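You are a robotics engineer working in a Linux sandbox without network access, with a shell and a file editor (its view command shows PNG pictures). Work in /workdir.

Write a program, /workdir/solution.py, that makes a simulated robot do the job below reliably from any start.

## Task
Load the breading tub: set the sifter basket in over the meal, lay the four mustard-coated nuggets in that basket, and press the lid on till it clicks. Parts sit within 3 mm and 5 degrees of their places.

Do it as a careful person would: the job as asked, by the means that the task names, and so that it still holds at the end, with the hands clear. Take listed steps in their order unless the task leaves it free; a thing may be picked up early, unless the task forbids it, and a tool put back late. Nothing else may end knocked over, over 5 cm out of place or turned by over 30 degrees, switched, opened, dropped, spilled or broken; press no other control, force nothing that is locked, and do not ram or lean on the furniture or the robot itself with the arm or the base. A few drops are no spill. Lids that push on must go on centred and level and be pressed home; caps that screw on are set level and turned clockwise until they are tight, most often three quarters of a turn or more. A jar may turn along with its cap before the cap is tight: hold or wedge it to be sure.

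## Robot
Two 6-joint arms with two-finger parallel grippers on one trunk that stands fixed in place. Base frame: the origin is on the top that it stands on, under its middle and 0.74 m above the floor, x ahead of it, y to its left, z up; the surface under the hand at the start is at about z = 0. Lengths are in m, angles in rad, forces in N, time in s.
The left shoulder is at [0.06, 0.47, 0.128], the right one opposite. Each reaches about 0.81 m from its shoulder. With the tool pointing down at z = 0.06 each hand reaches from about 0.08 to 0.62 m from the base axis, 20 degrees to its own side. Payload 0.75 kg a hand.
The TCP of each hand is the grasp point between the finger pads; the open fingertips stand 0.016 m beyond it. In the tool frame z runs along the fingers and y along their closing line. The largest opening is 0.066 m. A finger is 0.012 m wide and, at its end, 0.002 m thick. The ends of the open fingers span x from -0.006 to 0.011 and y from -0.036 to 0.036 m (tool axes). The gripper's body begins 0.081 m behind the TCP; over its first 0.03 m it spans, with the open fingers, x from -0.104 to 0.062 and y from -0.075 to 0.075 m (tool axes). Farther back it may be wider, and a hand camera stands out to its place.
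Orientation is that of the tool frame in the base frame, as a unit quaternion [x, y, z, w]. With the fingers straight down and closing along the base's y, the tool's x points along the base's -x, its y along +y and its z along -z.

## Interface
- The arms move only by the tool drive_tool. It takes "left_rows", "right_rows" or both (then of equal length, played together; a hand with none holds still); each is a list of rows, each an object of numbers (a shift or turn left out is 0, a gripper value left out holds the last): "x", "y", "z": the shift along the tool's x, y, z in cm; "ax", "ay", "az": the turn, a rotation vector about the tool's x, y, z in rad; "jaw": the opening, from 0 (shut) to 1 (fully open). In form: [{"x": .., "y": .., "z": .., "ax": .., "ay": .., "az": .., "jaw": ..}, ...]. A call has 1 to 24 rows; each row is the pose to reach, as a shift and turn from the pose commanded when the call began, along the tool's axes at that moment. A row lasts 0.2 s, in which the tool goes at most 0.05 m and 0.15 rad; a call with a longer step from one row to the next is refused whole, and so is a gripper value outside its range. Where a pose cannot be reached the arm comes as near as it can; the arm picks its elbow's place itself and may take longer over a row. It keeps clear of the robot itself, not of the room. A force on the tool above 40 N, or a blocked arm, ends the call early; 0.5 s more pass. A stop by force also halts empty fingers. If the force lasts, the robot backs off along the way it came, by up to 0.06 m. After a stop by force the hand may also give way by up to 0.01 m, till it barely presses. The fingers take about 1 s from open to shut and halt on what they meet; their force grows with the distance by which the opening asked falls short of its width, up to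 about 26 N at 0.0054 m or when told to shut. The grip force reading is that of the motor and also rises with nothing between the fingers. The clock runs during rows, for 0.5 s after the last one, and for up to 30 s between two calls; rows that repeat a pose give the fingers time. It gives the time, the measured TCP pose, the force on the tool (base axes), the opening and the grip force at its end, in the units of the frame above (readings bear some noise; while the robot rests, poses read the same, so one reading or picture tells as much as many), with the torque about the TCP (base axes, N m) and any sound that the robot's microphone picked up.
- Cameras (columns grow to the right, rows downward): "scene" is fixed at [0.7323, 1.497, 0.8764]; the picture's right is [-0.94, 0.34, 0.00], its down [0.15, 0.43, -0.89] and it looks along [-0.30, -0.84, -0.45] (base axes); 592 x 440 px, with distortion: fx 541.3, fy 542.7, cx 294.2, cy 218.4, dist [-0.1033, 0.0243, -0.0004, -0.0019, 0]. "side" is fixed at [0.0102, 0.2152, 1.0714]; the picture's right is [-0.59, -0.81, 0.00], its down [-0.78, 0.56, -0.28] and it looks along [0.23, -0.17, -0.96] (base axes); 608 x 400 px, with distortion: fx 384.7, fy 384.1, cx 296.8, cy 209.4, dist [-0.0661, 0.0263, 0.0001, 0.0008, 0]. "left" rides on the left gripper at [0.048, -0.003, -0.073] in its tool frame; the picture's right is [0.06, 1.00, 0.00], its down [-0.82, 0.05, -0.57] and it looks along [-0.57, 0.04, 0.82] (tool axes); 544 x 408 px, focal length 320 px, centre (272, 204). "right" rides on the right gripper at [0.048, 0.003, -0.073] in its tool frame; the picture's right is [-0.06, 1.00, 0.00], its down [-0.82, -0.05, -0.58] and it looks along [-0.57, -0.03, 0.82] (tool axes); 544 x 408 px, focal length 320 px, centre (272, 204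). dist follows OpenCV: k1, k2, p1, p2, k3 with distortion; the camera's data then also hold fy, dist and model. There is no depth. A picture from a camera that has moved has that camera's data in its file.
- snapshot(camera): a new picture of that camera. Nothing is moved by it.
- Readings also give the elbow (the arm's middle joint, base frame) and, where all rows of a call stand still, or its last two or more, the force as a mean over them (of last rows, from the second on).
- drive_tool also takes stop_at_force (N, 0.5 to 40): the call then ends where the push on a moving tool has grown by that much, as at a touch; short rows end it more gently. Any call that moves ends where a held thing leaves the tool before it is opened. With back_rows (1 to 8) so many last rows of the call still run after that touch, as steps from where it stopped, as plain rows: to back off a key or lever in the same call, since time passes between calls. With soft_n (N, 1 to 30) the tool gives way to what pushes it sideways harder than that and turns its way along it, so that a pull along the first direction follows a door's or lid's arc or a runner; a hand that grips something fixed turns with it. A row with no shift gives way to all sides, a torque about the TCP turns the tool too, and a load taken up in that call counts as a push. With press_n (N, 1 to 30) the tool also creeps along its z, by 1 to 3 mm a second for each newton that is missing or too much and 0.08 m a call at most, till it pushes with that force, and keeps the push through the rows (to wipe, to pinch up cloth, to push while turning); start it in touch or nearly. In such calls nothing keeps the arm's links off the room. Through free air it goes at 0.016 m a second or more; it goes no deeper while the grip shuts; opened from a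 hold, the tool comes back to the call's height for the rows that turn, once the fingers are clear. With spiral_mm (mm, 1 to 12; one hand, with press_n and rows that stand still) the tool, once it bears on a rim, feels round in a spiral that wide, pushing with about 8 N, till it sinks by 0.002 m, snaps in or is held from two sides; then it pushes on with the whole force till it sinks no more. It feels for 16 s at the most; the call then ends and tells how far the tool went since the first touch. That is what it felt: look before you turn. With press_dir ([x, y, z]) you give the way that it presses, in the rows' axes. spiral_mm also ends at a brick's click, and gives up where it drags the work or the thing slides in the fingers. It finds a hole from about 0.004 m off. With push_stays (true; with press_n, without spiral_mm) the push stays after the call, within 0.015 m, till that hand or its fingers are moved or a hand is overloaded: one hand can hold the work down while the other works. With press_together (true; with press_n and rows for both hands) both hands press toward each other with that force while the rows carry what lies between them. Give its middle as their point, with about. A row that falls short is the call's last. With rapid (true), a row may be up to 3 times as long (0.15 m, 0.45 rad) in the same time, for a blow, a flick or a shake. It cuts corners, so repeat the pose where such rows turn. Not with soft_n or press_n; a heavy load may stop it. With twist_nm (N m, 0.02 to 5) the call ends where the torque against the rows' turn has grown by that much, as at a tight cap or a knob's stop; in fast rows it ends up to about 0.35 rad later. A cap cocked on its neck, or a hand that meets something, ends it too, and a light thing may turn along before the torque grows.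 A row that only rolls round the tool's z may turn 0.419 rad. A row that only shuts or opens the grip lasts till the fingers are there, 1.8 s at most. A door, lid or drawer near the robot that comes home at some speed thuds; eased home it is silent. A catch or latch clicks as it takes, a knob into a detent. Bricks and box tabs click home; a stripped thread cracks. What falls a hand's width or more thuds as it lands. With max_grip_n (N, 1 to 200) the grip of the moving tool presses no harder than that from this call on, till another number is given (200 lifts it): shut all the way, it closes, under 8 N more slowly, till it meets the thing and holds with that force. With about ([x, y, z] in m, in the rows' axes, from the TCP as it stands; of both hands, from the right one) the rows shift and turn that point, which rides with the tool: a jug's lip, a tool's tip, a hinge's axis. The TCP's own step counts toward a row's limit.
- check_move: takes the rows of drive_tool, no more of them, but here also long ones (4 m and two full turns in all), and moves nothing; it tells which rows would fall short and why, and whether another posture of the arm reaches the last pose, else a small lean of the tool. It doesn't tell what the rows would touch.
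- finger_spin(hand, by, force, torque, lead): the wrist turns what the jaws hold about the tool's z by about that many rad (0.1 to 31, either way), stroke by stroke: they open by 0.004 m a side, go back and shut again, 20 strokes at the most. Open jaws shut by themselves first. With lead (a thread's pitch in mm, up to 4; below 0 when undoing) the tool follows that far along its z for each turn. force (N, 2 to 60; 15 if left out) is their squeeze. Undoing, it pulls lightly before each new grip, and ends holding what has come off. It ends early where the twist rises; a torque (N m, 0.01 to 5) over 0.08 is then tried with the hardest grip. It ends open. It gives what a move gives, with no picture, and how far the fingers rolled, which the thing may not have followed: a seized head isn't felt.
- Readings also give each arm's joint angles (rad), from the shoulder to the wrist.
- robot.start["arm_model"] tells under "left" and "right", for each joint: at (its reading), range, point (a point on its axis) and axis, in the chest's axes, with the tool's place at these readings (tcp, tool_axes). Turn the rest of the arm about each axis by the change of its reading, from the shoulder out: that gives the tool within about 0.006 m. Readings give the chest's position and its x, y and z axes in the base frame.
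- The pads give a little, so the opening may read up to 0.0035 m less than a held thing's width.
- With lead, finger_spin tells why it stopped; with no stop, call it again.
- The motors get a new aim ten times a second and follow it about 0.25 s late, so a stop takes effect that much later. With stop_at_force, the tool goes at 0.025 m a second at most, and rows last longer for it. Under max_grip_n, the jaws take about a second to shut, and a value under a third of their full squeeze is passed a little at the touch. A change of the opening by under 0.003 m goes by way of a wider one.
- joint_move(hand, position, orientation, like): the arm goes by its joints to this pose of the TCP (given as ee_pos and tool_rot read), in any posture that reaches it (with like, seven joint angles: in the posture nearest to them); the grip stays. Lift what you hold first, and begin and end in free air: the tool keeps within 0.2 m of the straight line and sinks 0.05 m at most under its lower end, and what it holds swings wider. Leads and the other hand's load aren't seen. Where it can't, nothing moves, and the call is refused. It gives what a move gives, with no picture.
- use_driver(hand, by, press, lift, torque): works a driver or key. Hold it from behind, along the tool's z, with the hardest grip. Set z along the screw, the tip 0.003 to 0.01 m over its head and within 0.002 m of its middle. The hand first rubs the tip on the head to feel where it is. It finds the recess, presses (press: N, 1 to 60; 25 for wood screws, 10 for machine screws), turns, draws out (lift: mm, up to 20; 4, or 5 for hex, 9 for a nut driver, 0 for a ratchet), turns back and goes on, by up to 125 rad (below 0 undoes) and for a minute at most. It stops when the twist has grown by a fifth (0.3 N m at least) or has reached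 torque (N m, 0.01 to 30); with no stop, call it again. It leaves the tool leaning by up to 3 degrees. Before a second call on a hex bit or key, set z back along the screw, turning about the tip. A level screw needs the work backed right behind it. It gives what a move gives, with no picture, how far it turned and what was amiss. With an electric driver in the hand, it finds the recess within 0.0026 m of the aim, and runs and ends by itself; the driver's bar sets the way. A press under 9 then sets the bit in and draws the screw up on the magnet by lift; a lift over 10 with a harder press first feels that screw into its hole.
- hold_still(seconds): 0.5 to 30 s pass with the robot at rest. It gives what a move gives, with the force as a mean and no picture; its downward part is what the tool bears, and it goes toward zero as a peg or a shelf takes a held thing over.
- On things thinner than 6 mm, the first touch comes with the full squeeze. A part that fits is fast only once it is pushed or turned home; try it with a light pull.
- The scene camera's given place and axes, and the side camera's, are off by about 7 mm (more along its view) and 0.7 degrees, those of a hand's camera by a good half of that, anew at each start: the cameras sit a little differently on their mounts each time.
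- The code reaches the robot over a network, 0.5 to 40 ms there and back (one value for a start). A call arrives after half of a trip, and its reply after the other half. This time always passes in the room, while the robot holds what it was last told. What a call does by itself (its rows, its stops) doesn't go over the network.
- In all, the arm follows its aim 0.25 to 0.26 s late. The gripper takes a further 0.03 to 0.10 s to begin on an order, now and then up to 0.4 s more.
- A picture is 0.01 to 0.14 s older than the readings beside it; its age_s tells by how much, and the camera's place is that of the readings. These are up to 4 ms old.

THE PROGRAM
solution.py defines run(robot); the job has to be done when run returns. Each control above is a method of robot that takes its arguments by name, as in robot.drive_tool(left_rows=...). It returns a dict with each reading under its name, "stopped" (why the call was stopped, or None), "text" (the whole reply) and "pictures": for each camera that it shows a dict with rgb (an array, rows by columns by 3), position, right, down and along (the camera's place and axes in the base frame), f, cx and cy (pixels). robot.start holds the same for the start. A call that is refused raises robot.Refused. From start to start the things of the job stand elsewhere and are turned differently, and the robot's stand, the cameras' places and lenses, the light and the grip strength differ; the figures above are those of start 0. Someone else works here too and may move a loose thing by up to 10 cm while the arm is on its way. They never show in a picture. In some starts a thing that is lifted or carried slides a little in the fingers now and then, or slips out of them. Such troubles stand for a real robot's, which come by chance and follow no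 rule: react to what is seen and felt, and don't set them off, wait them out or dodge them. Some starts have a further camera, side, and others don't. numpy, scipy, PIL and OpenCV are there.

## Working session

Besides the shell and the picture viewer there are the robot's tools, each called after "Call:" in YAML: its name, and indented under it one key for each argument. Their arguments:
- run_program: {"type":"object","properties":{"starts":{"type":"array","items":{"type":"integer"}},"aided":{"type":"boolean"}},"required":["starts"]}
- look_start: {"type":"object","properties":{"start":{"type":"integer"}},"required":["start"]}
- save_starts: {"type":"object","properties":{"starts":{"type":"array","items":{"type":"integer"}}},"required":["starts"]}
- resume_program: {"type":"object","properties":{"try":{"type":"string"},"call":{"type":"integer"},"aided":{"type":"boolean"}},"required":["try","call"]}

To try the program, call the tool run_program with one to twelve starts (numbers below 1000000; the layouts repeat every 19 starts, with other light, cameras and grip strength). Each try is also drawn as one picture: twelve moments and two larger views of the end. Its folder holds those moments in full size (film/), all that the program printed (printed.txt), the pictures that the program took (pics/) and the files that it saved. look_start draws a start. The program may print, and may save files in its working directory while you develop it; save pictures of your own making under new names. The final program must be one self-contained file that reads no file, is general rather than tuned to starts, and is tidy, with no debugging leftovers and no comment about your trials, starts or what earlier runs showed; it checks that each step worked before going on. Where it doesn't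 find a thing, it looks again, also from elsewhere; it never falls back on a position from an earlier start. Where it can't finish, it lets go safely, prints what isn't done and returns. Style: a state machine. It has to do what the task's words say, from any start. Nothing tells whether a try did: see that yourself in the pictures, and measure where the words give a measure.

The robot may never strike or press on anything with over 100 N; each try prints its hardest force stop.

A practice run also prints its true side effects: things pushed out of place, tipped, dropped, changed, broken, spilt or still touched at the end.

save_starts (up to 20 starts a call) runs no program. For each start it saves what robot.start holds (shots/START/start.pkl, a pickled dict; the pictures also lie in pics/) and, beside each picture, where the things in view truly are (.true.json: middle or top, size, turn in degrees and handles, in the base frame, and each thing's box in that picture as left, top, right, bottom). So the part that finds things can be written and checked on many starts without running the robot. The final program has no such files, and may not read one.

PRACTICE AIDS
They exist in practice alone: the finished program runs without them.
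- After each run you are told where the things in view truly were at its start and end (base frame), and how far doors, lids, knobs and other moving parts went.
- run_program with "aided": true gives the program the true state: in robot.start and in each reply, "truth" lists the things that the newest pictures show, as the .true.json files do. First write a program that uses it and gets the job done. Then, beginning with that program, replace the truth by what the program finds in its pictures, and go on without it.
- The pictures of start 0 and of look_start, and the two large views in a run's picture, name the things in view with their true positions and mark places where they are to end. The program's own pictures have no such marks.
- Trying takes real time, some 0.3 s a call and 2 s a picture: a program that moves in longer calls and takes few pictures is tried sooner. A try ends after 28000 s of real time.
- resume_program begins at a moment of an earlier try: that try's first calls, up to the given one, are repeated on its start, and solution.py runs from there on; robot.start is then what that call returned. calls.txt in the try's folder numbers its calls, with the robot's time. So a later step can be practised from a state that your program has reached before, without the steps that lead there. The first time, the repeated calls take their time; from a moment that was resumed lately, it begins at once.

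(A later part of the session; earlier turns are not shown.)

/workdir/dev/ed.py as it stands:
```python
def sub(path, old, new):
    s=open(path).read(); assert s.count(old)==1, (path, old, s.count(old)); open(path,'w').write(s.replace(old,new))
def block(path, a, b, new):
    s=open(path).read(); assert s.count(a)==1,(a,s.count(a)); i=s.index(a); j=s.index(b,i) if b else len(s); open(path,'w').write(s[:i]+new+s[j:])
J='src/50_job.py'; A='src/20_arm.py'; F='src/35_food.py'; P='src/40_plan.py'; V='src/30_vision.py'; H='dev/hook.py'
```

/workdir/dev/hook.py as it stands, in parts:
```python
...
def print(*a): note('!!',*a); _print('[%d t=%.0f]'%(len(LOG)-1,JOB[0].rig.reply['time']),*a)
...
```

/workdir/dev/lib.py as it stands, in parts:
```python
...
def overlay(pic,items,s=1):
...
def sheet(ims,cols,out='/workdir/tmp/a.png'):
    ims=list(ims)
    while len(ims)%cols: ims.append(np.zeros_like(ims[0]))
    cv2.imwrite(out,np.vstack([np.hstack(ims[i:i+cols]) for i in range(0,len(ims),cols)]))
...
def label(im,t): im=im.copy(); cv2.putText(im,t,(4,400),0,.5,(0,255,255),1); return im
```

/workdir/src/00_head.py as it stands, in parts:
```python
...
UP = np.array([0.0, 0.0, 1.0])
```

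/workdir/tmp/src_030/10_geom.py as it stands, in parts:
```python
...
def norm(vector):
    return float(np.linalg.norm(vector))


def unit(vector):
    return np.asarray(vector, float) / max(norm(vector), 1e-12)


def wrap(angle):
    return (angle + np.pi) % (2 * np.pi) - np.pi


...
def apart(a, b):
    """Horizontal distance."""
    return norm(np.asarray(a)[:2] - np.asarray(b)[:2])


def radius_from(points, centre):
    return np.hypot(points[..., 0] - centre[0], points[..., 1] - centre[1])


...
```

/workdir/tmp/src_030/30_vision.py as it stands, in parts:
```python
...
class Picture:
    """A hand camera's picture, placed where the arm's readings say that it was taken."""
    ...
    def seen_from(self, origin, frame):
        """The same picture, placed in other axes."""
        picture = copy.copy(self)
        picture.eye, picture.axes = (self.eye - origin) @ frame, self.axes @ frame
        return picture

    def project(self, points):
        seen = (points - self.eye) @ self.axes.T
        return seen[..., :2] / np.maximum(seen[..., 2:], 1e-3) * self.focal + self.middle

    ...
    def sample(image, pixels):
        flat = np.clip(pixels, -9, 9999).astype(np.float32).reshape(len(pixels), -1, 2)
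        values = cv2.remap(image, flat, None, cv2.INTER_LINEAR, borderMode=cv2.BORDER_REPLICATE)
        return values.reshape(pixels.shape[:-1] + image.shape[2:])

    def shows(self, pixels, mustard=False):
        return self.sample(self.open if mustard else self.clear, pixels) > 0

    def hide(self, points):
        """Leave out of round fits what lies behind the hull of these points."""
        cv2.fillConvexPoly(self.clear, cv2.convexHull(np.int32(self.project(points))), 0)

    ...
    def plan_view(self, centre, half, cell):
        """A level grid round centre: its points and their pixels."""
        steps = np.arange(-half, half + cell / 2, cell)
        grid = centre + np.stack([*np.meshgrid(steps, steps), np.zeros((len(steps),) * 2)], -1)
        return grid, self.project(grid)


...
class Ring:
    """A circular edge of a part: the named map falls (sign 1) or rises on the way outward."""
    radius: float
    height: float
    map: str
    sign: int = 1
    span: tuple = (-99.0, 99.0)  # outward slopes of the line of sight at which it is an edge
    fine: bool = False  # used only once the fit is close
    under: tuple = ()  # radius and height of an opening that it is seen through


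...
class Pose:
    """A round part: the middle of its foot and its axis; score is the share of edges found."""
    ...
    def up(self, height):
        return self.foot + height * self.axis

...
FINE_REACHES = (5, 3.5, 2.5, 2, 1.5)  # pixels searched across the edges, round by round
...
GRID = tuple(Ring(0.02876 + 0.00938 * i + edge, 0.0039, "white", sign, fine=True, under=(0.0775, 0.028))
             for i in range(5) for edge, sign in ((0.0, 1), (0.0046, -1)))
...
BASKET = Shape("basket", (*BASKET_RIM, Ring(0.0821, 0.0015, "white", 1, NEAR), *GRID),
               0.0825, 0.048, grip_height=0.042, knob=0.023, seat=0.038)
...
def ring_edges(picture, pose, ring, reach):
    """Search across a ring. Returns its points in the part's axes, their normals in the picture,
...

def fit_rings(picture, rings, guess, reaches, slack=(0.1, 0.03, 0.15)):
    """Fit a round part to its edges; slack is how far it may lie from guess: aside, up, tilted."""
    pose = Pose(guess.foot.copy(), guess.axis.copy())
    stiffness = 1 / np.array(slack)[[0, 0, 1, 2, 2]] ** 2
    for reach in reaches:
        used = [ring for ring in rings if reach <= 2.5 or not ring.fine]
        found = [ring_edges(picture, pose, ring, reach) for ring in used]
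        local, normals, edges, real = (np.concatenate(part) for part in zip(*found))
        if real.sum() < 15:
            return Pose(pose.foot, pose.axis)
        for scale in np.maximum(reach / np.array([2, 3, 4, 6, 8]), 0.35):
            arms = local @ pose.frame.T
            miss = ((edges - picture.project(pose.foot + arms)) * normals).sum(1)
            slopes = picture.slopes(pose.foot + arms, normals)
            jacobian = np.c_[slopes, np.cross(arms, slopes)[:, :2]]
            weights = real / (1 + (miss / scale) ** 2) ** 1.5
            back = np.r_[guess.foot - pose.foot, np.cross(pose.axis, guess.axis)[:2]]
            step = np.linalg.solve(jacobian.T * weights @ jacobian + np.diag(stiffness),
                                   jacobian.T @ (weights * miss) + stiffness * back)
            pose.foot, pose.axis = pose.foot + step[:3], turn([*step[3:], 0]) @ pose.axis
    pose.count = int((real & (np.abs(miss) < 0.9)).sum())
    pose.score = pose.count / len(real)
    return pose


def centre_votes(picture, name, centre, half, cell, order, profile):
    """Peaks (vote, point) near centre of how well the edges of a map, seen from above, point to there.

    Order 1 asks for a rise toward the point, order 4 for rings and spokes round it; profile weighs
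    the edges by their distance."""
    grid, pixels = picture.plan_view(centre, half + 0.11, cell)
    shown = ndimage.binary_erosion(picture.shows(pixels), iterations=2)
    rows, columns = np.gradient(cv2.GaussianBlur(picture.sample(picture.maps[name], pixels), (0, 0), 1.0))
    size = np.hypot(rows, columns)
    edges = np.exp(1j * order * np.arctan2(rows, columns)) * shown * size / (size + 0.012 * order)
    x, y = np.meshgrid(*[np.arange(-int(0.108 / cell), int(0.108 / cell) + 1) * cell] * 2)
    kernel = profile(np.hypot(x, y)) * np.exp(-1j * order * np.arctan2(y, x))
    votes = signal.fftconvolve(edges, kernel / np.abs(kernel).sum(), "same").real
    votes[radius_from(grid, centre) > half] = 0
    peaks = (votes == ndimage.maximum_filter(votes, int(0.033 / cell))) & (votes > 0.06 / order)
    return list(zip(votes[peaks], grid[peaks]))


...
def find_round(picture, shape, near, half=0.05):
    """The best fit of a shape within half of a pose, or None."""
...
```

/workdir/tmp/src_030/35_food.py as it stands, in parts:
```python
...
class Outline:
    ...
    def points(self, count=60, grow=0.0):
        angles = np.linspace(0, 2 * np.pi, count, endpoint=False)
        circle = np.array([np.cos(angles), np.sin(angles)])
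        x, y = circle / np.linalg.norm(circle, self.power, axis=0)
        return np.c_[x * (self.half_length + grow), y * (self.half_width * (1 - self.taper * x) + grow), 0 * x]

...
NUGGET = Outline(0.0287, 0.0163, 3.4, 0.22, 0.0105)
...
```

View /workdir/tmp/a.png

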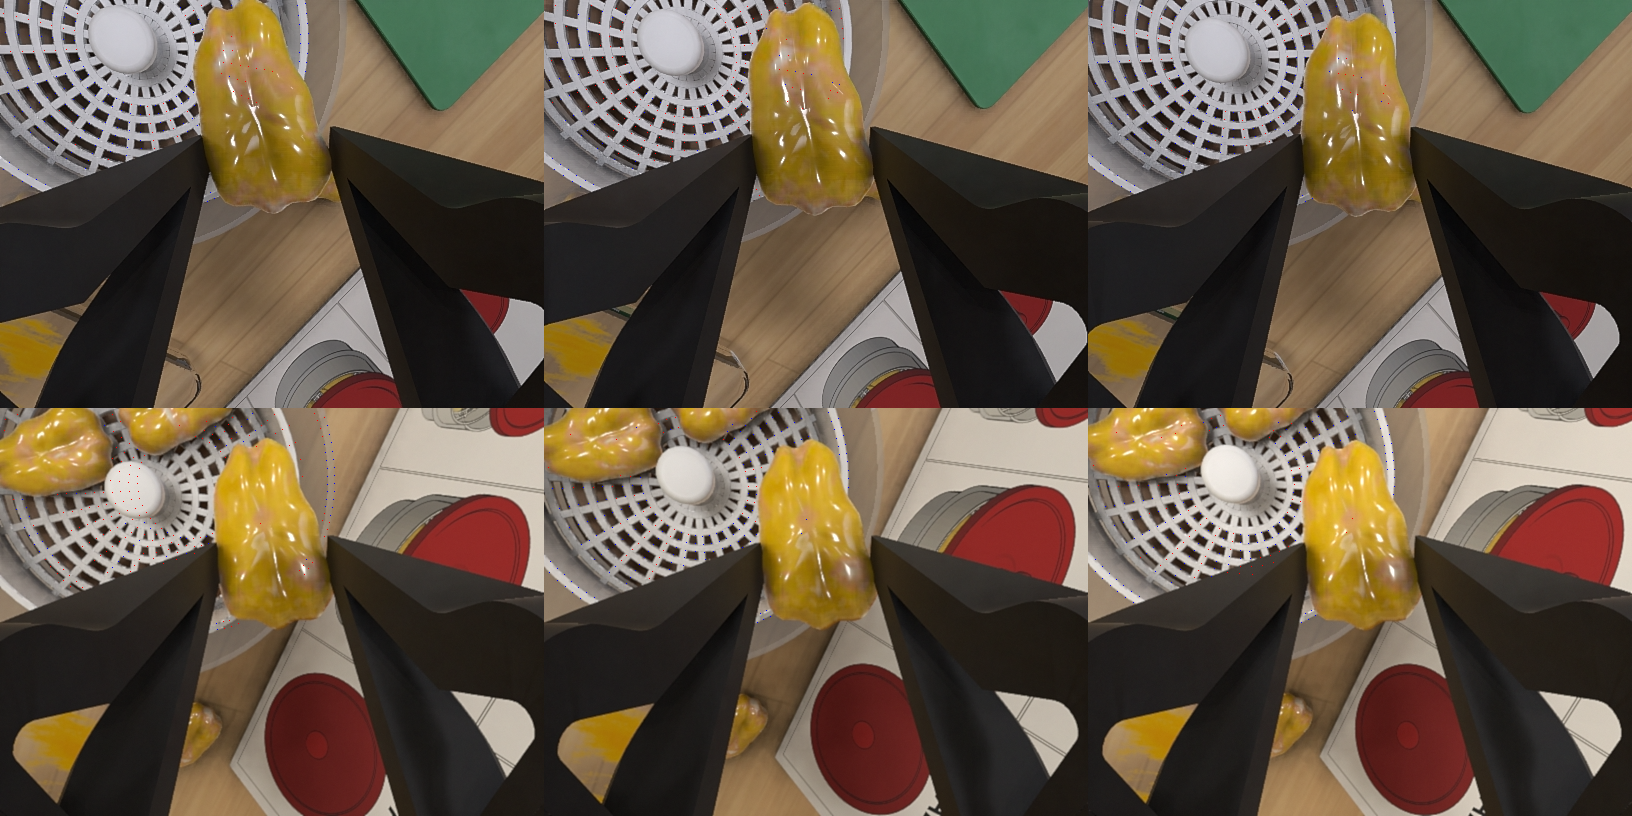

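```bash
cd /workdir; cat > dev/q2.py <<'E'
exec(open('/workdir/dev/lib.py').read())
def load(run,n):
    shot=json.load(open(f'runs/{run}/pics/{n}.json')); shot={k:(np.array(v) if isinstance(v,list) else v) for k,v in shot.items()}
    shot['rgb']=cv2.imread(f'runs/{run}/pics/{n}.png')[:,:,::-1]
    return Picture(shot)
for run,xy,names in (('032_start1913',[0.265,0.024],['109_left','140_right','146_left','158_right','164_left','175_right','181_left']),('031_start1903',[0.385,-0.124],['180_right','204_right','210_left','221_right','226_left','237_right','243_left'])):
    last=Pose(np.array([*xy,0.038]))
    for n in names:
        pic=load(run,n)
        p=find_round(pic,BASKET,last,0.13 if 'left' in n or n=='180_right' else 0.05)
        print(run,n,p and ((p.foot*1000).round(0),round(p.score,2),p.count,'tilt %.1f'%np.degrees(p.tilt),'apart %.0f'%(1000*apart(p.foot,last.foot))))
        if p and ('left' in n or n=='180_right'): last=p
E
python3 dev/q2.py
```

```text
032_start1913 109_left (array([272.,  30.,  41.]), 0.89, 599, 'tilt 1.6', 'apart 9')
032_start1913 140_right (array([258.,  38.,  44.]), 0.73, 149, 'tilt 1.3', 'apart 16')
032_start1913 146_left (array([271.,  29.,  41.]), 0.9, 569, 'tilt 1.4', 'apart 2')
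032_start1913 158_right (array([258.,  38.,  41.]), 0.58, 130, 'tilt 1.8', 'apart 16')
032_start1913 164_left (array([270.,  30.,  41.]), 0.9, 567, 'tilt 1.4', 'apart 2')
032_start1913 175_right None
032_start1913 181_left (array([272.,  27.,  41.]), 0.92, 594, 'tilt 1.3', 'apart 4')
031_start1903 180_right (array([ 390., -112.,   40.]), 0.89, 467, 'tilt 2.5', 'apart 13')
031_start1903 204_right (array([ 390., -110.,   38.]), 0.72, 146, 'tilt 1.7', 'apart 3')
031_start1903 210_left (array([ 393., -115.,   39.]), 0.86, 449, 'tilt 0.5', 'apart 4')
031_start1903 221_right (array([ 390., -110.,   38.]), 0.78, 167, 'tilt 1.3', 'apart 6')
031_start1903 226_left (array([ 391., -114.,   41.]), 0.85, 445, 'tilt 1.1', 'apart 2')
031_start1903 237_right (array([ 390., -110.,   38.]), 0.72, 163, 'tilt 1.4', 'apart 5')
031_start1903 243_left (array([ 393., -116.,   37.]), 0.87, 457, 'tilt 0.4', 'apart 3')
```

```bash
cd /workdir; cp -r src tmp/src_032; cp solution.py tmp/solution_032.py; ls runs/*/log.pkl | wc -l; ls runs/*/log.pkl | sed 's/_start.*//' | sort | uniq -c | tr '\n' ' '; nproc
cat > dev/q3.py <<'E'
# collect the first looks over the basket with a nugget in hand
exec(open('/workdir/dev/lib.py').read())
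out=[]
for f in sorted(glob.glob('runs/0[23]*/log.pkl')):
    try: L=pickle.load(open(f,'rb'))
    except Exception as x: print(f,x); continue
    for i,e in enumerate(L):
        if not e['tag'].startswith('lay_nugget look_past') or not e.get('load') or 'basket' not in e.get('parts',{}): continue
        h=e['cam']; tcp=np.array(e['last'][h+'_ee_pos']); b=e['parts']['basket']
        if apart(tcp,b['foot'])<0.09 and 0.12<tcp[2]<0.17 and i and L[i-1]['tag'].startswith('lay_nugget look_past') and not (i>1 and L[i-2]['tag'].startswith('lay_nugget look_past')):
            out.append(dict(name=f'{f[5:-8]}:{i}',shot=e['shot'],mount=e['mount'],tcp=tcp,frame=Rotation.from_quat(e['last'][h+'_tool_rot']).as_matrix(),load=e['load'],foot=b['foot'],axis=b['axis']))
print(len(out)); pickle.dump(out,open('tmp/over.pkl','wb'))
E
python3 dev/q3.py
```

```text
85
      1 runs/002       1 runs/003       3 runs/004       1 runs/006       1 runs/007       1 runs/008       8 runs/009       1 runs/012       4 runs/013       2 runs/014       6 runs/016       6 runs/017       8 runs/018       2 runs/019       2 runs/021       8 runs/024       2 runs/025       8 runs/026       4 runs/027       8 runs/029       8 runs/030 2
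161
```

```bash
cd /workdir; cat > dev/q4.py <<'E'
# margin of the basket search in views over the basket; the seed is jittered as the other hand would give it
exec(open('/workdir/dev/lib.py').read())
import sys, multiprocessing as mp
cv2.setNumThreads(1)
if len(sys.argv)>1: exec(open(sys.argv[1]).read())
C=pickle.load(open('tmp/over.pkl','rb'))
def extra():
    for run,n,foot in [('032_start1913',n,[0.271,0.029,0.041]) for n in ('140','158','175')]+[('031_start1903',n,[0.391,-0.114,0.04]) for n in ('204','221','237')]:
        shot=json.load(open(f'runs/{run}/pics/{n}_right.json')); shot={k:(np.array(v) if isinstance(v,list) else v) for k,v in shot.items()}
        shot['rgb']=cv2.imread(f'runs/{run}/pics/{n}_right.png')[:,:,::-1]
        yield dict(name=f'{run}:{n}',shot=shot,mount=np.zeros(3),load=None,foot=np.array(foot),axis=UP.copy())
C+=list(extra())
def pic_of(c):
    pic=Picture(c['shot'],c['mount'])
    if c['load']:
        _,middle,axes=c['load']
        own=pic.seen_from(c['tcp']+c['frame']@middle,c['frame']@axes)
        own.hide(np.r_[NUGGET.points(20,-0.004)+0.006*UP,NUGGET.points(20,-0.002)-0.002*UP])
    else:
        cv2.ellipse(pic.clear,(270,115),(70,120),0,0,360,0,-1)
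    return pic
def one(k):
    c=C[k]; pic=pic_of(c); rng=np.random.default_rng(k); res=[]
    for j in range(6):
        near=Pose(c['foot']+rng.normal(0,[.008,.008,.005]),unit(c['axis']+rng.normal(0,[.025,.025,0])))
        t=time.process_time(); p=find_round(pic,BASKET,near); res.append((p and (p.foot,p.count,p.score,p.axis),time.process_time()-t))
    return c['name'],res
with mp.Pool(2) as P: R=P.map(one,range(len(C)))
fail=wrong=0; T=[]
for name,res in R:
    ok=[r for r,_ in res if r]; T+=[t for _,t in res]
    best=max(ok,key=lambda r:r[1]) if ok else None
    w=[round(1000*norm(r[0]-best[0]),1) for r in ok if norm(r[0]-best[0])>0.0025]
    fail+=6-len(ok); wrong+=len(w)
    if len(ok)<6 or w: print(name,'found',len(ok),'off',w,'count',best and best[1],best and round(best[2],2))
print('fail',fail,'wrong',wrong,'of',6*len(R),'time mean %.2f max %.2f'%(np.mean(T),np.max(T)))
E
time python3 dev/q4.py
```

```text
Still running in the background as job /tmp/bash_jobs.1000/d32b9895c474 (pid 10328).
```

```bash
cd /workdir; top -bn1 | head -15; env | grep -i thread
```

```text
top - 05:09:43 up 10:07,  0 users,  load average: 2.01, 1.87, 1.58
Tasks: 78 total, 3 running, 75 sleep, 0 d-sleep, 0 stopped, 0 zombie
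%Cpu(s): 90.9 us,  9.1 sy,  0.0 ni,  0.0 id,  0.0 wa,  0.0 hi,  0.0 si,  0.0 st 
MiB Mem :   3987.3 total,   3179.3 free,    602.2 used,    442.8 buff/cache     
MiB Swap:      0.0 total,      0.0 free,      0.0 used.   3385.0 avail Mem 

  PID USER      PR  NI    VIRT    RES    SHR S  %CPU  %MEM     TIME+ COMMAND
10334 agent     20   0  622356 218660  23912 R  95.6   5.4   9:24.84 python3.13
10335 agent     20   0  611148 207580  23912 R  95.6   5.1   9:29.16 python3.13
    1 root      10 -10   69752  14136   9704 S   0.0   0.3   3:54.80 process_a+
    2 root      20   0       0      0      0 S   0.0   0.0   0:00.01 kthreadd
    3 root      20   0       0      0      0 S   0.0   0.0   0:00.00 pool_work+
    4 root       0 -20       0      0      0 I   0.0   0.0   0:00.00 kworker/R+
    5 root       0 -20       0      0      0 I   0.0   0.0   0:00.00 kworker/R+
    6 root       0 -20       0      0      0 I   0.0   0.0   0:00.00 kworker/R+
```

```bash
cd /workdir; cat /tmp/bash_jobs.1000/d32b9895c474/std*; top -bn1 | head -10
```

```text
top - 05:19:57 up 10:17,  0 users,  load average: 2.02, 2.06, 1.85
Tasks: 78 total, 3 running, 75 sleep, 0 d-sleep, 0 stopped, 0 zombie
%Cpu(s): 97.7 us,  2.3 sy,  0.0 ni,  0.0 id,  0.0 wa,  0.0 hi,  0.0 si,  0.0 st 
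MiB Mem :   3987.3 total,   3219.9 free,    617.8 used,    386.6 buff/cache     
MiB Swap:      0.0 total,      0.0 free,      0.0 used.   3369.5 avail Mem 

  PID USER      PR  NI    VIRT    RES    SHR S  %CPU  %MEM     TIME+ COMMAND
10334 agent     20   0  611148 207592  23912 R  98.1   5.1  19:19.82 python3.13
10335 agent     20   0  611148 207588  23912 R  93.4   5.1  19:22.45 python3.13
10561 agent     20   0    8484   5588   3332 R   4.7   0.1   0:00.01 top
```

```bash
cd /workdir; kill -- -$(cat /tmp/bash_jobs.1000/d32b9895c474/pid); sleep 1; export OMP_NUM_THREADS=1 OPENBLAS_NUM_THREADS=1
python3 - <<'E'
src=open('dev/q4.py').read().split('with mp.Pool')[0]
import sys; sys.argv=['x']
exec(src)
import cProfile,pstats
for k in (0,40,80,163):
    t=time.time(); n,r=one(k); print(n,[(x and x[1],round(t_,2)) for x,t_ in r],time.time()-t)
E
```

```text
021_start77:58 [(263, 0.1), (262, 4.06), (262, 3.92), (263, 3.81), (262, 3.94), (262, 4.14)] 20.912193536758423
025_start108:52 [(178, 2.34), (178, 1.95), (178, 1.87), (178, 3.88), (178, 1.98), (178, 1.95)] 14.490852355957031
027_start101:39 [(278, 0.39), (278, 0.11), (278, 0.37), (278, 0.82), (278, 0.36), (279, 0.1)] 2.283316135406494
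032_start1913:175 [(None, 2.44), (None, 2.47), (None, 2.44), (None, 2.49), (None, 2.49), (None, 2.2)] 15.325694561004639
```

```bash
cd /workdir; export OMP_NUM_THREADS=1 OPENBLAS_NUM_THREADS=1
python3 - <<'E'
src=open('dev/q4.py').read().split('with mp.Pool')[0]
import sys; sys.argv=['x']
exec(src)
# how much rim shows in each view
rows=[]
for c in C:
    pic=pic_of(c); p=Pose(c['foot'],c['axis'])
    n=sum(len(ring_edges(pic,p,r,2)[0]) for r in BASKET.rings if not r.fine); g=sum(len(ring_edges(pic,p,r,2)[0]) for r in BASKET.rings if r.fine)
    rows.append((n,g,c['name'],pic.project(p.foot).round(),round(pic.eye[2],3)))
rows.sort(key=lambda r:r[0])
print(np.percentile([r[0] for r in rows],[0,5,10,25,50,75,100]))
for r in rows[:30]: print(r)
print([r for r in rows if r[2][:3] in('031','032')])
E
```

```text
[ 13.   43.3  55.6  77.   88.  116.  172. ]
(13, 148, '031_start1903:204', array([147.,  96.]), np.float64(0.246))
(15, 172, '032_start1913:140', array([150.,  79.]), np.float64(0.239))
(15, 191, '032_start1913:175', array([155.,  86.]), np.float64(0.243))
(15, 152, '031_start1903:221', array([152.,  84.]), np.float64(0.248))
(15, 164, '031_start1903:237', array([154.,  83.]), np.float64(0.247))
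(17, 187, '032_start1913:158', array([152.,  81.]), np.float64(0.242))
(26, 204, '030_start165:24', array([150.,  78.]), np.float64(0.232))
(42, 199, '025_start117:47', array([156.,  91.]), np.float64(0.252))
(43, 158, '026_start110:34', array([177.,  60.]), np.float64(0.234))
(44, 198, '025_start117:50', array([158.,  93.]), np.float64(0.251))
(47, 136, '027_start102:49', array([176., 100.]), np.float64(0.221))
(48, 338, '024_start89:45', array([147.,  85.]), np.float64(0.218))
(48, 221, '026_start136:33', array([165.,  94.]), np.float64(0.249))
(49, 137, '027_start102:46', array([180.,  98.]), np.float64(0.22))
(49, 304, '029_start114:24', array([150.,  96.]), np.float64(0.223))
(51, 181, '021_start79:117', array([379.,  57.]), np.float64(0.21))
(55, 180, '026_start93:31', array([350.,  72.]), np.float64(0.219))
(56, 188, '021_start79:120', array([362.,  59.]), np.float64(0.211))
(56, 260, '026_start92:24', array([168., 116.]), np.float64(0.222))
(56, 178, '030_start165:47', array([358.,  55.]), np.float64(0.209))
(57, 253, '024_start86:28', array([161., 125.]), np.float64(0.225))
(61, 157, '030_start148:40', array([180.,  70.]), np.float64(0.235))
(62, 174, '024_start98:55', array([185.,  74.]), np.float64(0.234))
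(62, 107, '026_start110:42', array([311.,  46.]), np.float64(0.223))
(62, 141, '027_start104:51', array([190.,  59.]), np.float64(0.233))
(67, 102, '024_start83:45', array([270.,  48.]), np.float64(0.217))
(67, 86, '030_start146:77', array([217.,  44.]), np.float64(0.223))
(68, 171, '027_start101:51', array([185.,  66.]), np.float64(0.238))
(68, 93, '029_start120:50', array([320.,  50.]), np.float64(0.223))
(68, 163, '030_start165:27', array([192.,  62.]), np.float64(0.235))
[(13, 148, '031_start1903:204', array([147.,  96.]), np.float64(0.246)), (15, 172, '032_start1913:140', array([150.,  79.]), np.float64(0.239)), (15, 191, '032_start1913:175', array([155.,  86.]), np.float64(0.243)), (15, 152, '031_start1903:221', array([152.,  84.]), np.float64(0.248)), (15, 164, '031_start1903:237', array([154.,  83.]), np.float64(0.247)), (17, 187, '032_start1913:158', array([152.,  81.]), np.float64(0.242))]
```

```bash
cd /workdir; export OMP_NUM_THREADS=1 OPENBLAS_NUM_THREADS=1
cp src/30_vision.py tmp/vision_old.py
python3 - <<'E'
exec(open('dev/ed.py').read())
sub(V,'''        used = [ring for ring in rings if reach <= 2.5 or not ring.fine]
        found = [ring_edges(picture, pose, ring, reach) for ring in used]
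''','''        found = [ring_edges(picture, pose, ring, reach) for ring in rings if not ring.fine]
        if reach <= 2.5 or reach <= 5 and sum(len(points) for points, *_ in found) < 40:
            found += [ring_edges(picture, pose, ring, reach) for ring in rings if ring.fine]
''')
sub(V,"# used only once the fit is close","# used only once the fit is close, or where the others hardly show")
E
cat > dev/q5.py <<'E'
src=open('dev/q4.py').read().split('def one')[0]
exec(src)
import re as _re
old=open('tmp/vision_old.py').read(); old=old[old.index('def fit_rings'):old.index('def centre_votes')]
new_fit=fit_rings; exec(old); old_fit=fit_rings
def rim(c):
    pic=pic_of(c); return sum(len(ring_edges(pic,Pose(c['foot'],c['axis']),r,2)[0]) for r in BASKET.rings if not r.fine)
S=sorted(C,key=rim)[:20]
def one(k):
    global fit_rings
    c=S[k]; pic=pic_of(c); out=[]
    for f in (old_fit,new_fit):
        fit_rings=f; rng=np.random.default_rng(k); res=[]
        for j in range(4):
            near=Pose(c['foot']+rng.normal(0,[.008,.008,.005]),unit(c['axis']+rng.normal(0,[.025,.025,0])))
            p=find_round(pic,BASKET,near); res.append(p and '%s %.2f'%((1000*(p.foot-c['foot'])).round().astype(int).tolist(),p.score))
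        out.append(res)
    print(c['name'],'\n  old',out[0],'\n  new',out[1],flush=True)
with mp.Pool(2) as P: P.map(one,range(len(S)),1)
E
time python3 dev/q5.py
```

```text
032_start1913:140 
  old [None, None, None, None] 
  new [None, '[-13, 9, 2] 0.74', None, None]
031_start1903:204 
  old [None, None, None, None] 
  new [None, None, None, None]
031_start1903:221 
  old ['[-1, 4, -2] 0.74', None, None, '[-1, 4, -2] 0.74'] 
  new ['[-1, 4, -2] 0.74', None, None, '[-1, 4, -2] 0.74']
032_start1913:175 
  old [None, None, None, None] 
  new [None, None, None, None]
031_start1903:237 
  old ['[-1, 4, -2] 0.67', None, '[-1, 4, -2] 0.67', '[-1, 4, -2] 0.68'] 
  new ['[-1, 4, -2] 0.68', '[-1, 4, -2] 0.68', '[-1, 4, -2] 0.67', '[-1, 4, -2] 0.68']
032_start1913:158 
  old [None, None, None, None] 
  new [None, None, None, None]
030_start165:24 
  old [None, None, None, None] 
  new ['[-8, 8, 3] 0.75', None, None, None]
025_start117:47 
  old [None, '[0, -5, -2] 0.77', '[0, -5, -2] 0.77', None] 
  new [None, '[0, -5, -2] 0.77', '[0, -5, -2] 0.77', None]
025_start117:50 
  old ['[0, 3, -1] 0.82', '[0, 3, -1] 0.81', '[0, 3, -1] 0.81', '[0, 3, -1] 0.81'] 
  new ['[0, 3, -1] 0.82', '[0, 3, -1] 0.81', '[0, 3, -1] 0.81', '[0, 3, -1] 0.81']
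026_start110:34 
  old ['[-4, 1, 0] 0.71', '[-4, 1, 0] 0.70', '[-4, 1, 0] 0.71', '[-4, 1, 0] 0.70'] 
  new ['[-4, 1, 0] 0.71', '[-4, 1, 0] 0.70', '[-4, 1, 0] 0.71', '[-4, 1, 0] 0.70']
024_start89:45 
  old ['[-14, 13, 1] 0.73', '[-14, 13, 1] 0.73', '[-14, 13, 1] 0.72', '[-14, 13, 1] 0.73'] 
  new ['[-14, 13, 1] 0.73', '[-14, 13, 1] 0.73', '[-14, 13, 1] 0.72', '[-14, 13, 1] 0.73']
027_start102:49 
  old ['[-1, 4, -2] 0.68', '[-1, 4, -2] 0.68', '[-1, 4, -2] 0.68', '[-1, 4, -2] 0.68'] 
  new ['[-1, 4, -2] 0.68', '[-1, 4, -2] 0.68', '[-1, 4, -2] 0.68', '[-1, 4, -2] 0.68']
026_start136:33 
  old [None, '[-1, -6, -2] 0.79', '[-1, -6, -2] 0.79', None] 
  new [None, None, '[-1, -6, -2] 0.79', None]
027_start102:46 
  old ['[-1, 4, -2] 0.70', '[-1, 4, -2] 0.70', '[-1, 4, -2] 0.70', None] 
  new ['[-1, 4, -2] 0.70', '[-1, 4, -2] 0.70', '[-1, 4, -2] 0.70', None]
029_start114:24 
  old ['[10, -5, -1] 0.71', '[10, -5, -1] 0.71', '[10, -5, -1] 0.71', '[10, -5, -1] 0.71'] 
  new ['[10, -5, -1] 0.71', '[10, -5, -1] 0.71', '[10, -5, -1] 0.71', '[10, -5, -1] 0.71']
021_start79:117 
  old [None, None, None, None] 
  new [None, None, None, None]
026_start93:31 
  old ['[0, -3, -2] 0.63', None, '[0, -3, -2] 0.63', None] 
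  new ['[0, -3, -2] 0.63', None, '[0, -3, -2] 0.63', None]
026_start92:24 
  old ['[0, 1, -1] 0.76', '[0, 1, -1] 0.76', '[0, 1, -1] 0.76', '[0, 1, -1] 0.76'] 
  new ['[0, 1, -1] 0.76', '[0, 1, -1] 0.76', '[0, 1, -1] 0.76', '[0, 1, -1] 0.76']
021_start79:120 
  old ['[-4, 10, 2] 0.58', '[-4, 10, 2] 0.56', '[-4, 10, 2] 0.58', '[-4, 10, 2] 0.56'] 
  new ['[-4, 10, 2] 0.58', '[-4, 10, 2] 0.56', '[-4, 10, 2] 0.58', '[-4, 10, 2] 0.56']
030_start165:47 
  old ['[-8, 11, 5] 0.65', None, None, '[-8, 11, 5] 0.65'] 
  new ['[-8, 11, 5] 0.65', '[-8, 11, 5] 0.65', None, '[-8, 11, 5] 0.65']
real	4m34.414s
user	8m13.855s
sys	0m17.097s
```

```bash
cd /workdir; export OMP_NUM_THREADS=1 OPENBLAS_NUM_THREADS=1
cat > dev/q6.py <<'E'
src=open('dev/q4.py').read().split('def one')[0]
exec(src)
truth={'032_start1913:175':[-14,12,3],'032_start1913:140':[-13,9,2],'030_start165:24':[-8,8,3],'025_start117:47':[0,-5,-2],'026_start136:33':[-1,-6,-2],'021_start79:117':[-4,10,2],'026_start93:31':[0,-3,-2]}
ims=[]
for c in C:
    if c['name'] not in truth: continue
    pic=pic_of(c); near=Pose(c['foot'],c['axis']); floor=GRID[0].height
    t=c['foot']+np.array(truth[c['name']])/1000
    peaks=centre_votes(pic,"white",near.up(floor),0.07,0.001,4,lambda r:1.0*(abs(r-0.045)<0.025))
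    peaks.sort(key=lambda p:-p[0])
    best=max((fit_rings(pic,BASKET.rings,Pose(t+np.random.normal(0,.001,3),unit(UP+np.random.normal(0,.03,3))),FINE_REACHES) for _ in range(25)),key=lambda p:p.count)
    print(c['name'],'best',best.count,round(best.score,2),(best.foot-c['foot'])*1000,'axis',best.axis*57,'near axis',near.axis*57,'true px',pic.project(best.up(floor)),[(round(v,3),pic.project(p)) for v,p in peaks[:3]])
    im=overlay(pic,[([Ring(r.radius,r.height,r.map,r.sign,r.span) for r in BASKET.rings],best)]); im[pic.clear==0]//=2
    for v,p in peaks[:2]: cv2.circle(im,tuple(pic.project(p).round().astype(int)),3,(0,255,0),1)
    ims.append(label(im,c['name']))
sheet(ims[:6],3)
E
python3 dev/q6.py
```

```text
021_start79:117 best 65 0.25 [-4.1 14.1  0.6] axis [ 1.2  5.9 56.7] near axis [-2.2 -0.9 57. ] true px [367.   84.8] [(np.float64(0.041), array([384.6,  65.2]))]
025_start117:47 best 190 0.78 [-0.4 -5.1 -2.2] axis [-2.1  0.8 57. ] near axis [-2.3 -1.  56.9] true px [151.8  98.4] [(np.float64(0.076), array([140.1, 110.2])), (np.float64(0.021), array([206.7, 192.5]))]
026_start136:33 best 219 0.8 [-1.4 -5.6 -1.9] axis [-1.4  0.2 57. ] near axis [-2.1 -0.9 57. ] true px [159.3 102.1] [(np.float64(0.079), array([149.5, 108.2])), (np.float64(0.023), array([213., 194.]))]
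026_start93:31 best 148 0.63 [-0.3 -2.8 -2.1] axis [-2.5  0.4 56.9] near axis [-1.1  0.2 57. ] true px [355.3  71.3] [(np.float64(0.071), array([373.3,  72.4])), (np.float64(0.016), array([448.4, 118.5]))]
030_start165:24 best 156 0.75 [-8.3  8.4  2.7] axis [ 0.5 -1.5 57. ] near axis [-0.8 -1.3 57. ] true px [144.   53.5] [(np.float64(0.08), array([134.8,  64.6])), (np.float64(0.028), array([ 61.8, 148.8])), (np.float64(0.021), array([214.3, 175.5]))]
032_start1913:140 best 134 0.78 [-12.5   9.5   2.6] axis [ 0.5 -1.1 57. ] near axis [ 0.  0. 57.] true px [138.2  46.7] [(np.float64(0.071), array([130.7,  56.6])), (np.float64(0.026), array([ 59.6, 142.1])), (np.float64(0.018), array([187.6, 182. ]))]
032_start1913:175 best 144 0.75 [-12.6   9.5   3. ] axis [ 1.  -1.3 57. ] near axis [ 0.  0. 57.] true px [143.   55.2] [(np.float64(0.079), array([132.4,  62.3])), (np.float64(0.023), array([ 52.7, 139.1])), (np.float64(0.015), array([ 99.5, 192.4]))]
```

View /workdir/tmp/a.png

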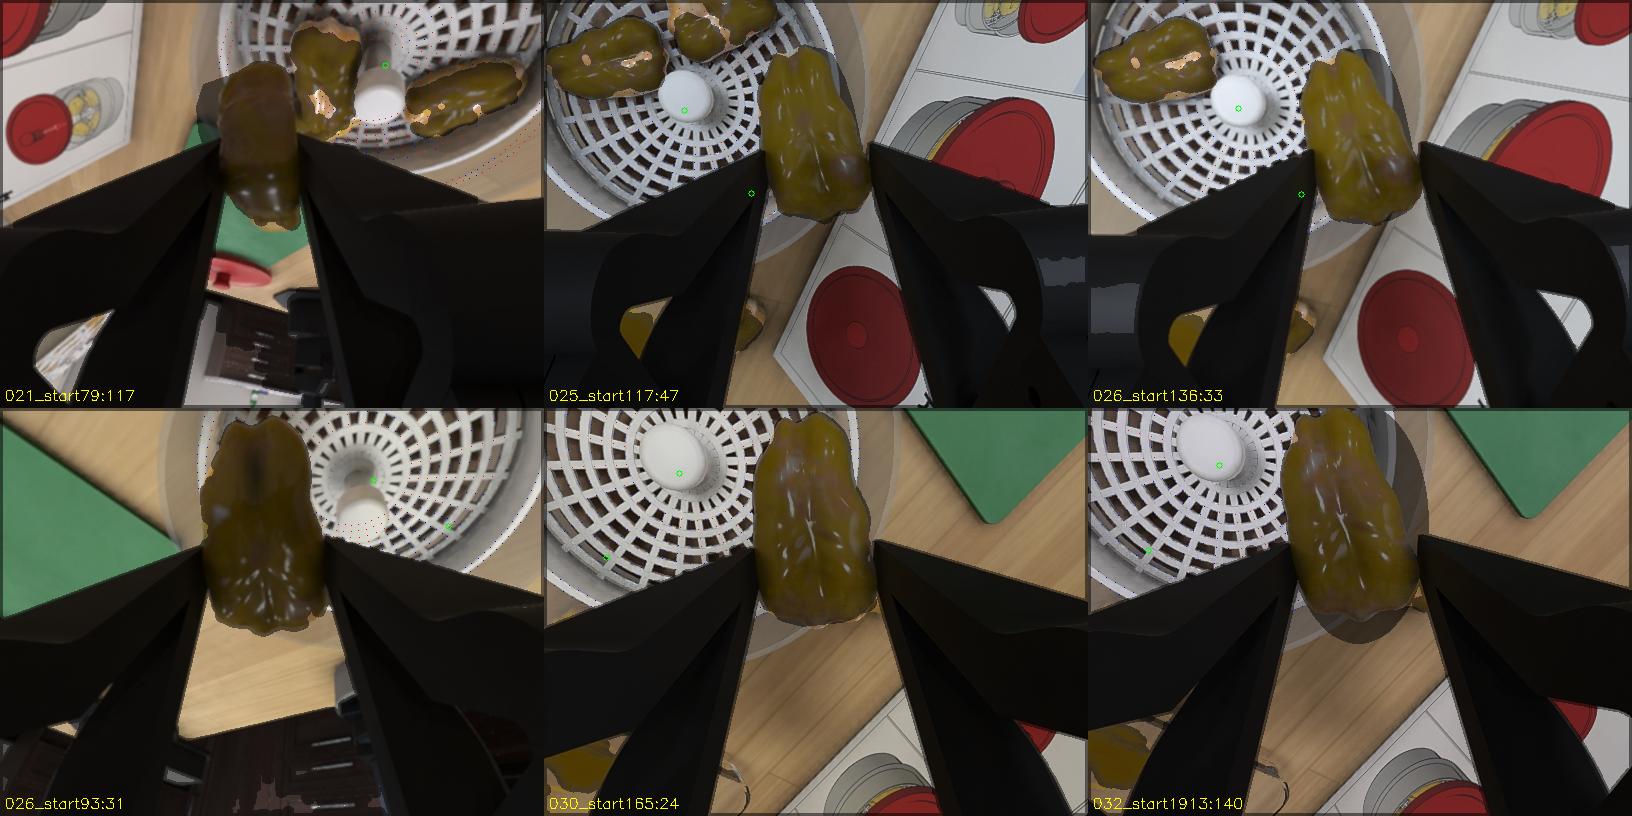

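```bash
cd /workdir; export OMP_NUM_THREADS=1 OPENBLAS_NUM_THREADS=1
cp tmp/vision_old.py src/30_vision.py
cat > dev/q7.py <<'E'
src=open('dev/q4.py').read().split('def one')[0]
exec(src)
hint={'032_start1913':[-13,9,2],'031_start1903':[-1,4,-2]}
def one(k):
    c=C[k]; pic=pic_of(c); p=find_round(pic,BASKET,Pose(c['foot'],c['axis']))
    if c['name'][:13] in hint:
        t=c['foot']+np.array(hint[c['name'][:13]])/1000
        p=max((fit_rings(pic,BASKET.rings,Pose(t+np.random.normal(0,.001,3),unit(UP+np.random.normal(0,.02,3))),FINE_REACHES[2:]) for _ in range(60)),key=lambda p:p.count)
    return p and (p.foot,p.axis,p.score,p.count)
with mp.Pool(2) as P: R=P.map(one,range(len(C)),1)
pickle.dump(R,open('tmp/over_true.pkl','wb'))
print([(c['name'],r and round(r[2],2)) for c,r in zip(C,R) if not r or r[2]<0.62]); print([r and round(r[2],2) for r in R[-6:]])
E
time python3 dev/q7.py
cat > dev/q8.py <<'E'
src=open('dev/q4.py').read().split('def one')[0]
exec(src)
R=pickle.load(open('tmp/over_true.pkl','rb'))
def votes(picture,centre,half=0.07,cell=0.001,order=4,profile=lambda r:1.0*(abs(r-0.045)<0.025)):
    grid, pixels = picture.plan_view(centre, half + 0.11, cell)
    shown = ndimage.binary_erosion(picture.shows(pixels), iterations=2)
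    rows, columns = np.gradient(cv2.GaussianBlur(picture.sample(picture.maps['white'], pixels), (0, 0), 1.0))
    size = np.hypot(rows, columns)
    edges = np.exp(1j * order * np.arctan2(rows, columns)) * shown * size / (size + 0.012 * order)
    x, y = np.meshgrid(*[np.arange(-int(0.108 / cell), int(0.108 / cell) + 1) * cell] * 2)
    kernel = profile(np.hypot(x, y)) * np.exp(-1j * order * np.arctan2(y, x)); kernel/=np.abs(kernel).sum()
    v = signal.fftconvolve(edges, kernel, "same").real; m=signal.fftconvolve(np.abs(edges), np.abs(kernel), "same")
    v[radius_from(grid, centre) > half] = 0
    out=[]
    for s in (v,v/(m+0.05),v/(m+0.01),v/(m+0.001)):
        out.append(grid.reshape(-1,3)[s.argmax()])
    p=out[0].copy(); ang=np.arctan2(rows,columns); w0=shown*size/(size+0.05)
    for scale in (0.3,0.2,0.15,0.1,0.1,0.07,0.07,0.07):
        d=(grid-p)[...,:2]; r=np.linalg.norm(d,axis=-1); k=(abs(r-0.045)<0.025)&shown
        e=wrap(4*(ang[k]-np.arctan2(d[k][:,1],d[k][:,0])))/4; Jm=d[k][:,::-1]*[1,-1]/r[k][:,None]**2
        w=w0[k]/(1+(e/scale)**2)**2
        p[:2]+=np.linalg.solve(Jm.T*w@Jm,Jm.T@(w*e))
    return out+[p]
E_=[]
for c,r in zip(C,R):
    if not r: continue
    pic=pic_of(c); floor=GRID[0].height; t=pic.project(r[0]+floor*r[1])
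    E_.append([norm(pic.project(p)-t) for p in votes(pic,c['foot']+floor*UP)])
E_=np.array(E_); print(np.percentile(E_,[50,75,90,97,100],axis=0)); print(E_[-6:])
E
time python3 dev/q8.py
```

```text
[('021_start79:117', None), ('021_start79:120', 0.57), ('025_start117:47', None), ('027_start102:46', None), ('030_start145:62', 0.61), ('030_start165:24', None)]
[0.78, 0.78, 0.75, 0.7, 0.74, 0.71]
[[18.4 14.4 14.  13.4  4.9]
 [36.  22.  25.6 25.5 18.6]
 [45.8 44.1 45.2 44.8 26. ]
 [52.9 47.9 50.7 50.7 34. ]
 [60.2 56.7 58.7 58.7 45.4]]
[[12.4 12.4 12.4 12.4  3.9]
 [12.6 12.6  1.1  1.1  3.2]
 [12.8  0.8  0.8  0.8  2.9]
 [17.3 17.3 17.3 17.3 11.8]
 [17.9 18.3 11.9 11.9 11.1]
 [18.1 18.1 18.1 18.1 13.3]]
real	2m15.315s
user	4m13.584s
sys	0m7.466s

real	0m54.377s
user	0m48.483s
sys	0m5.715s
```

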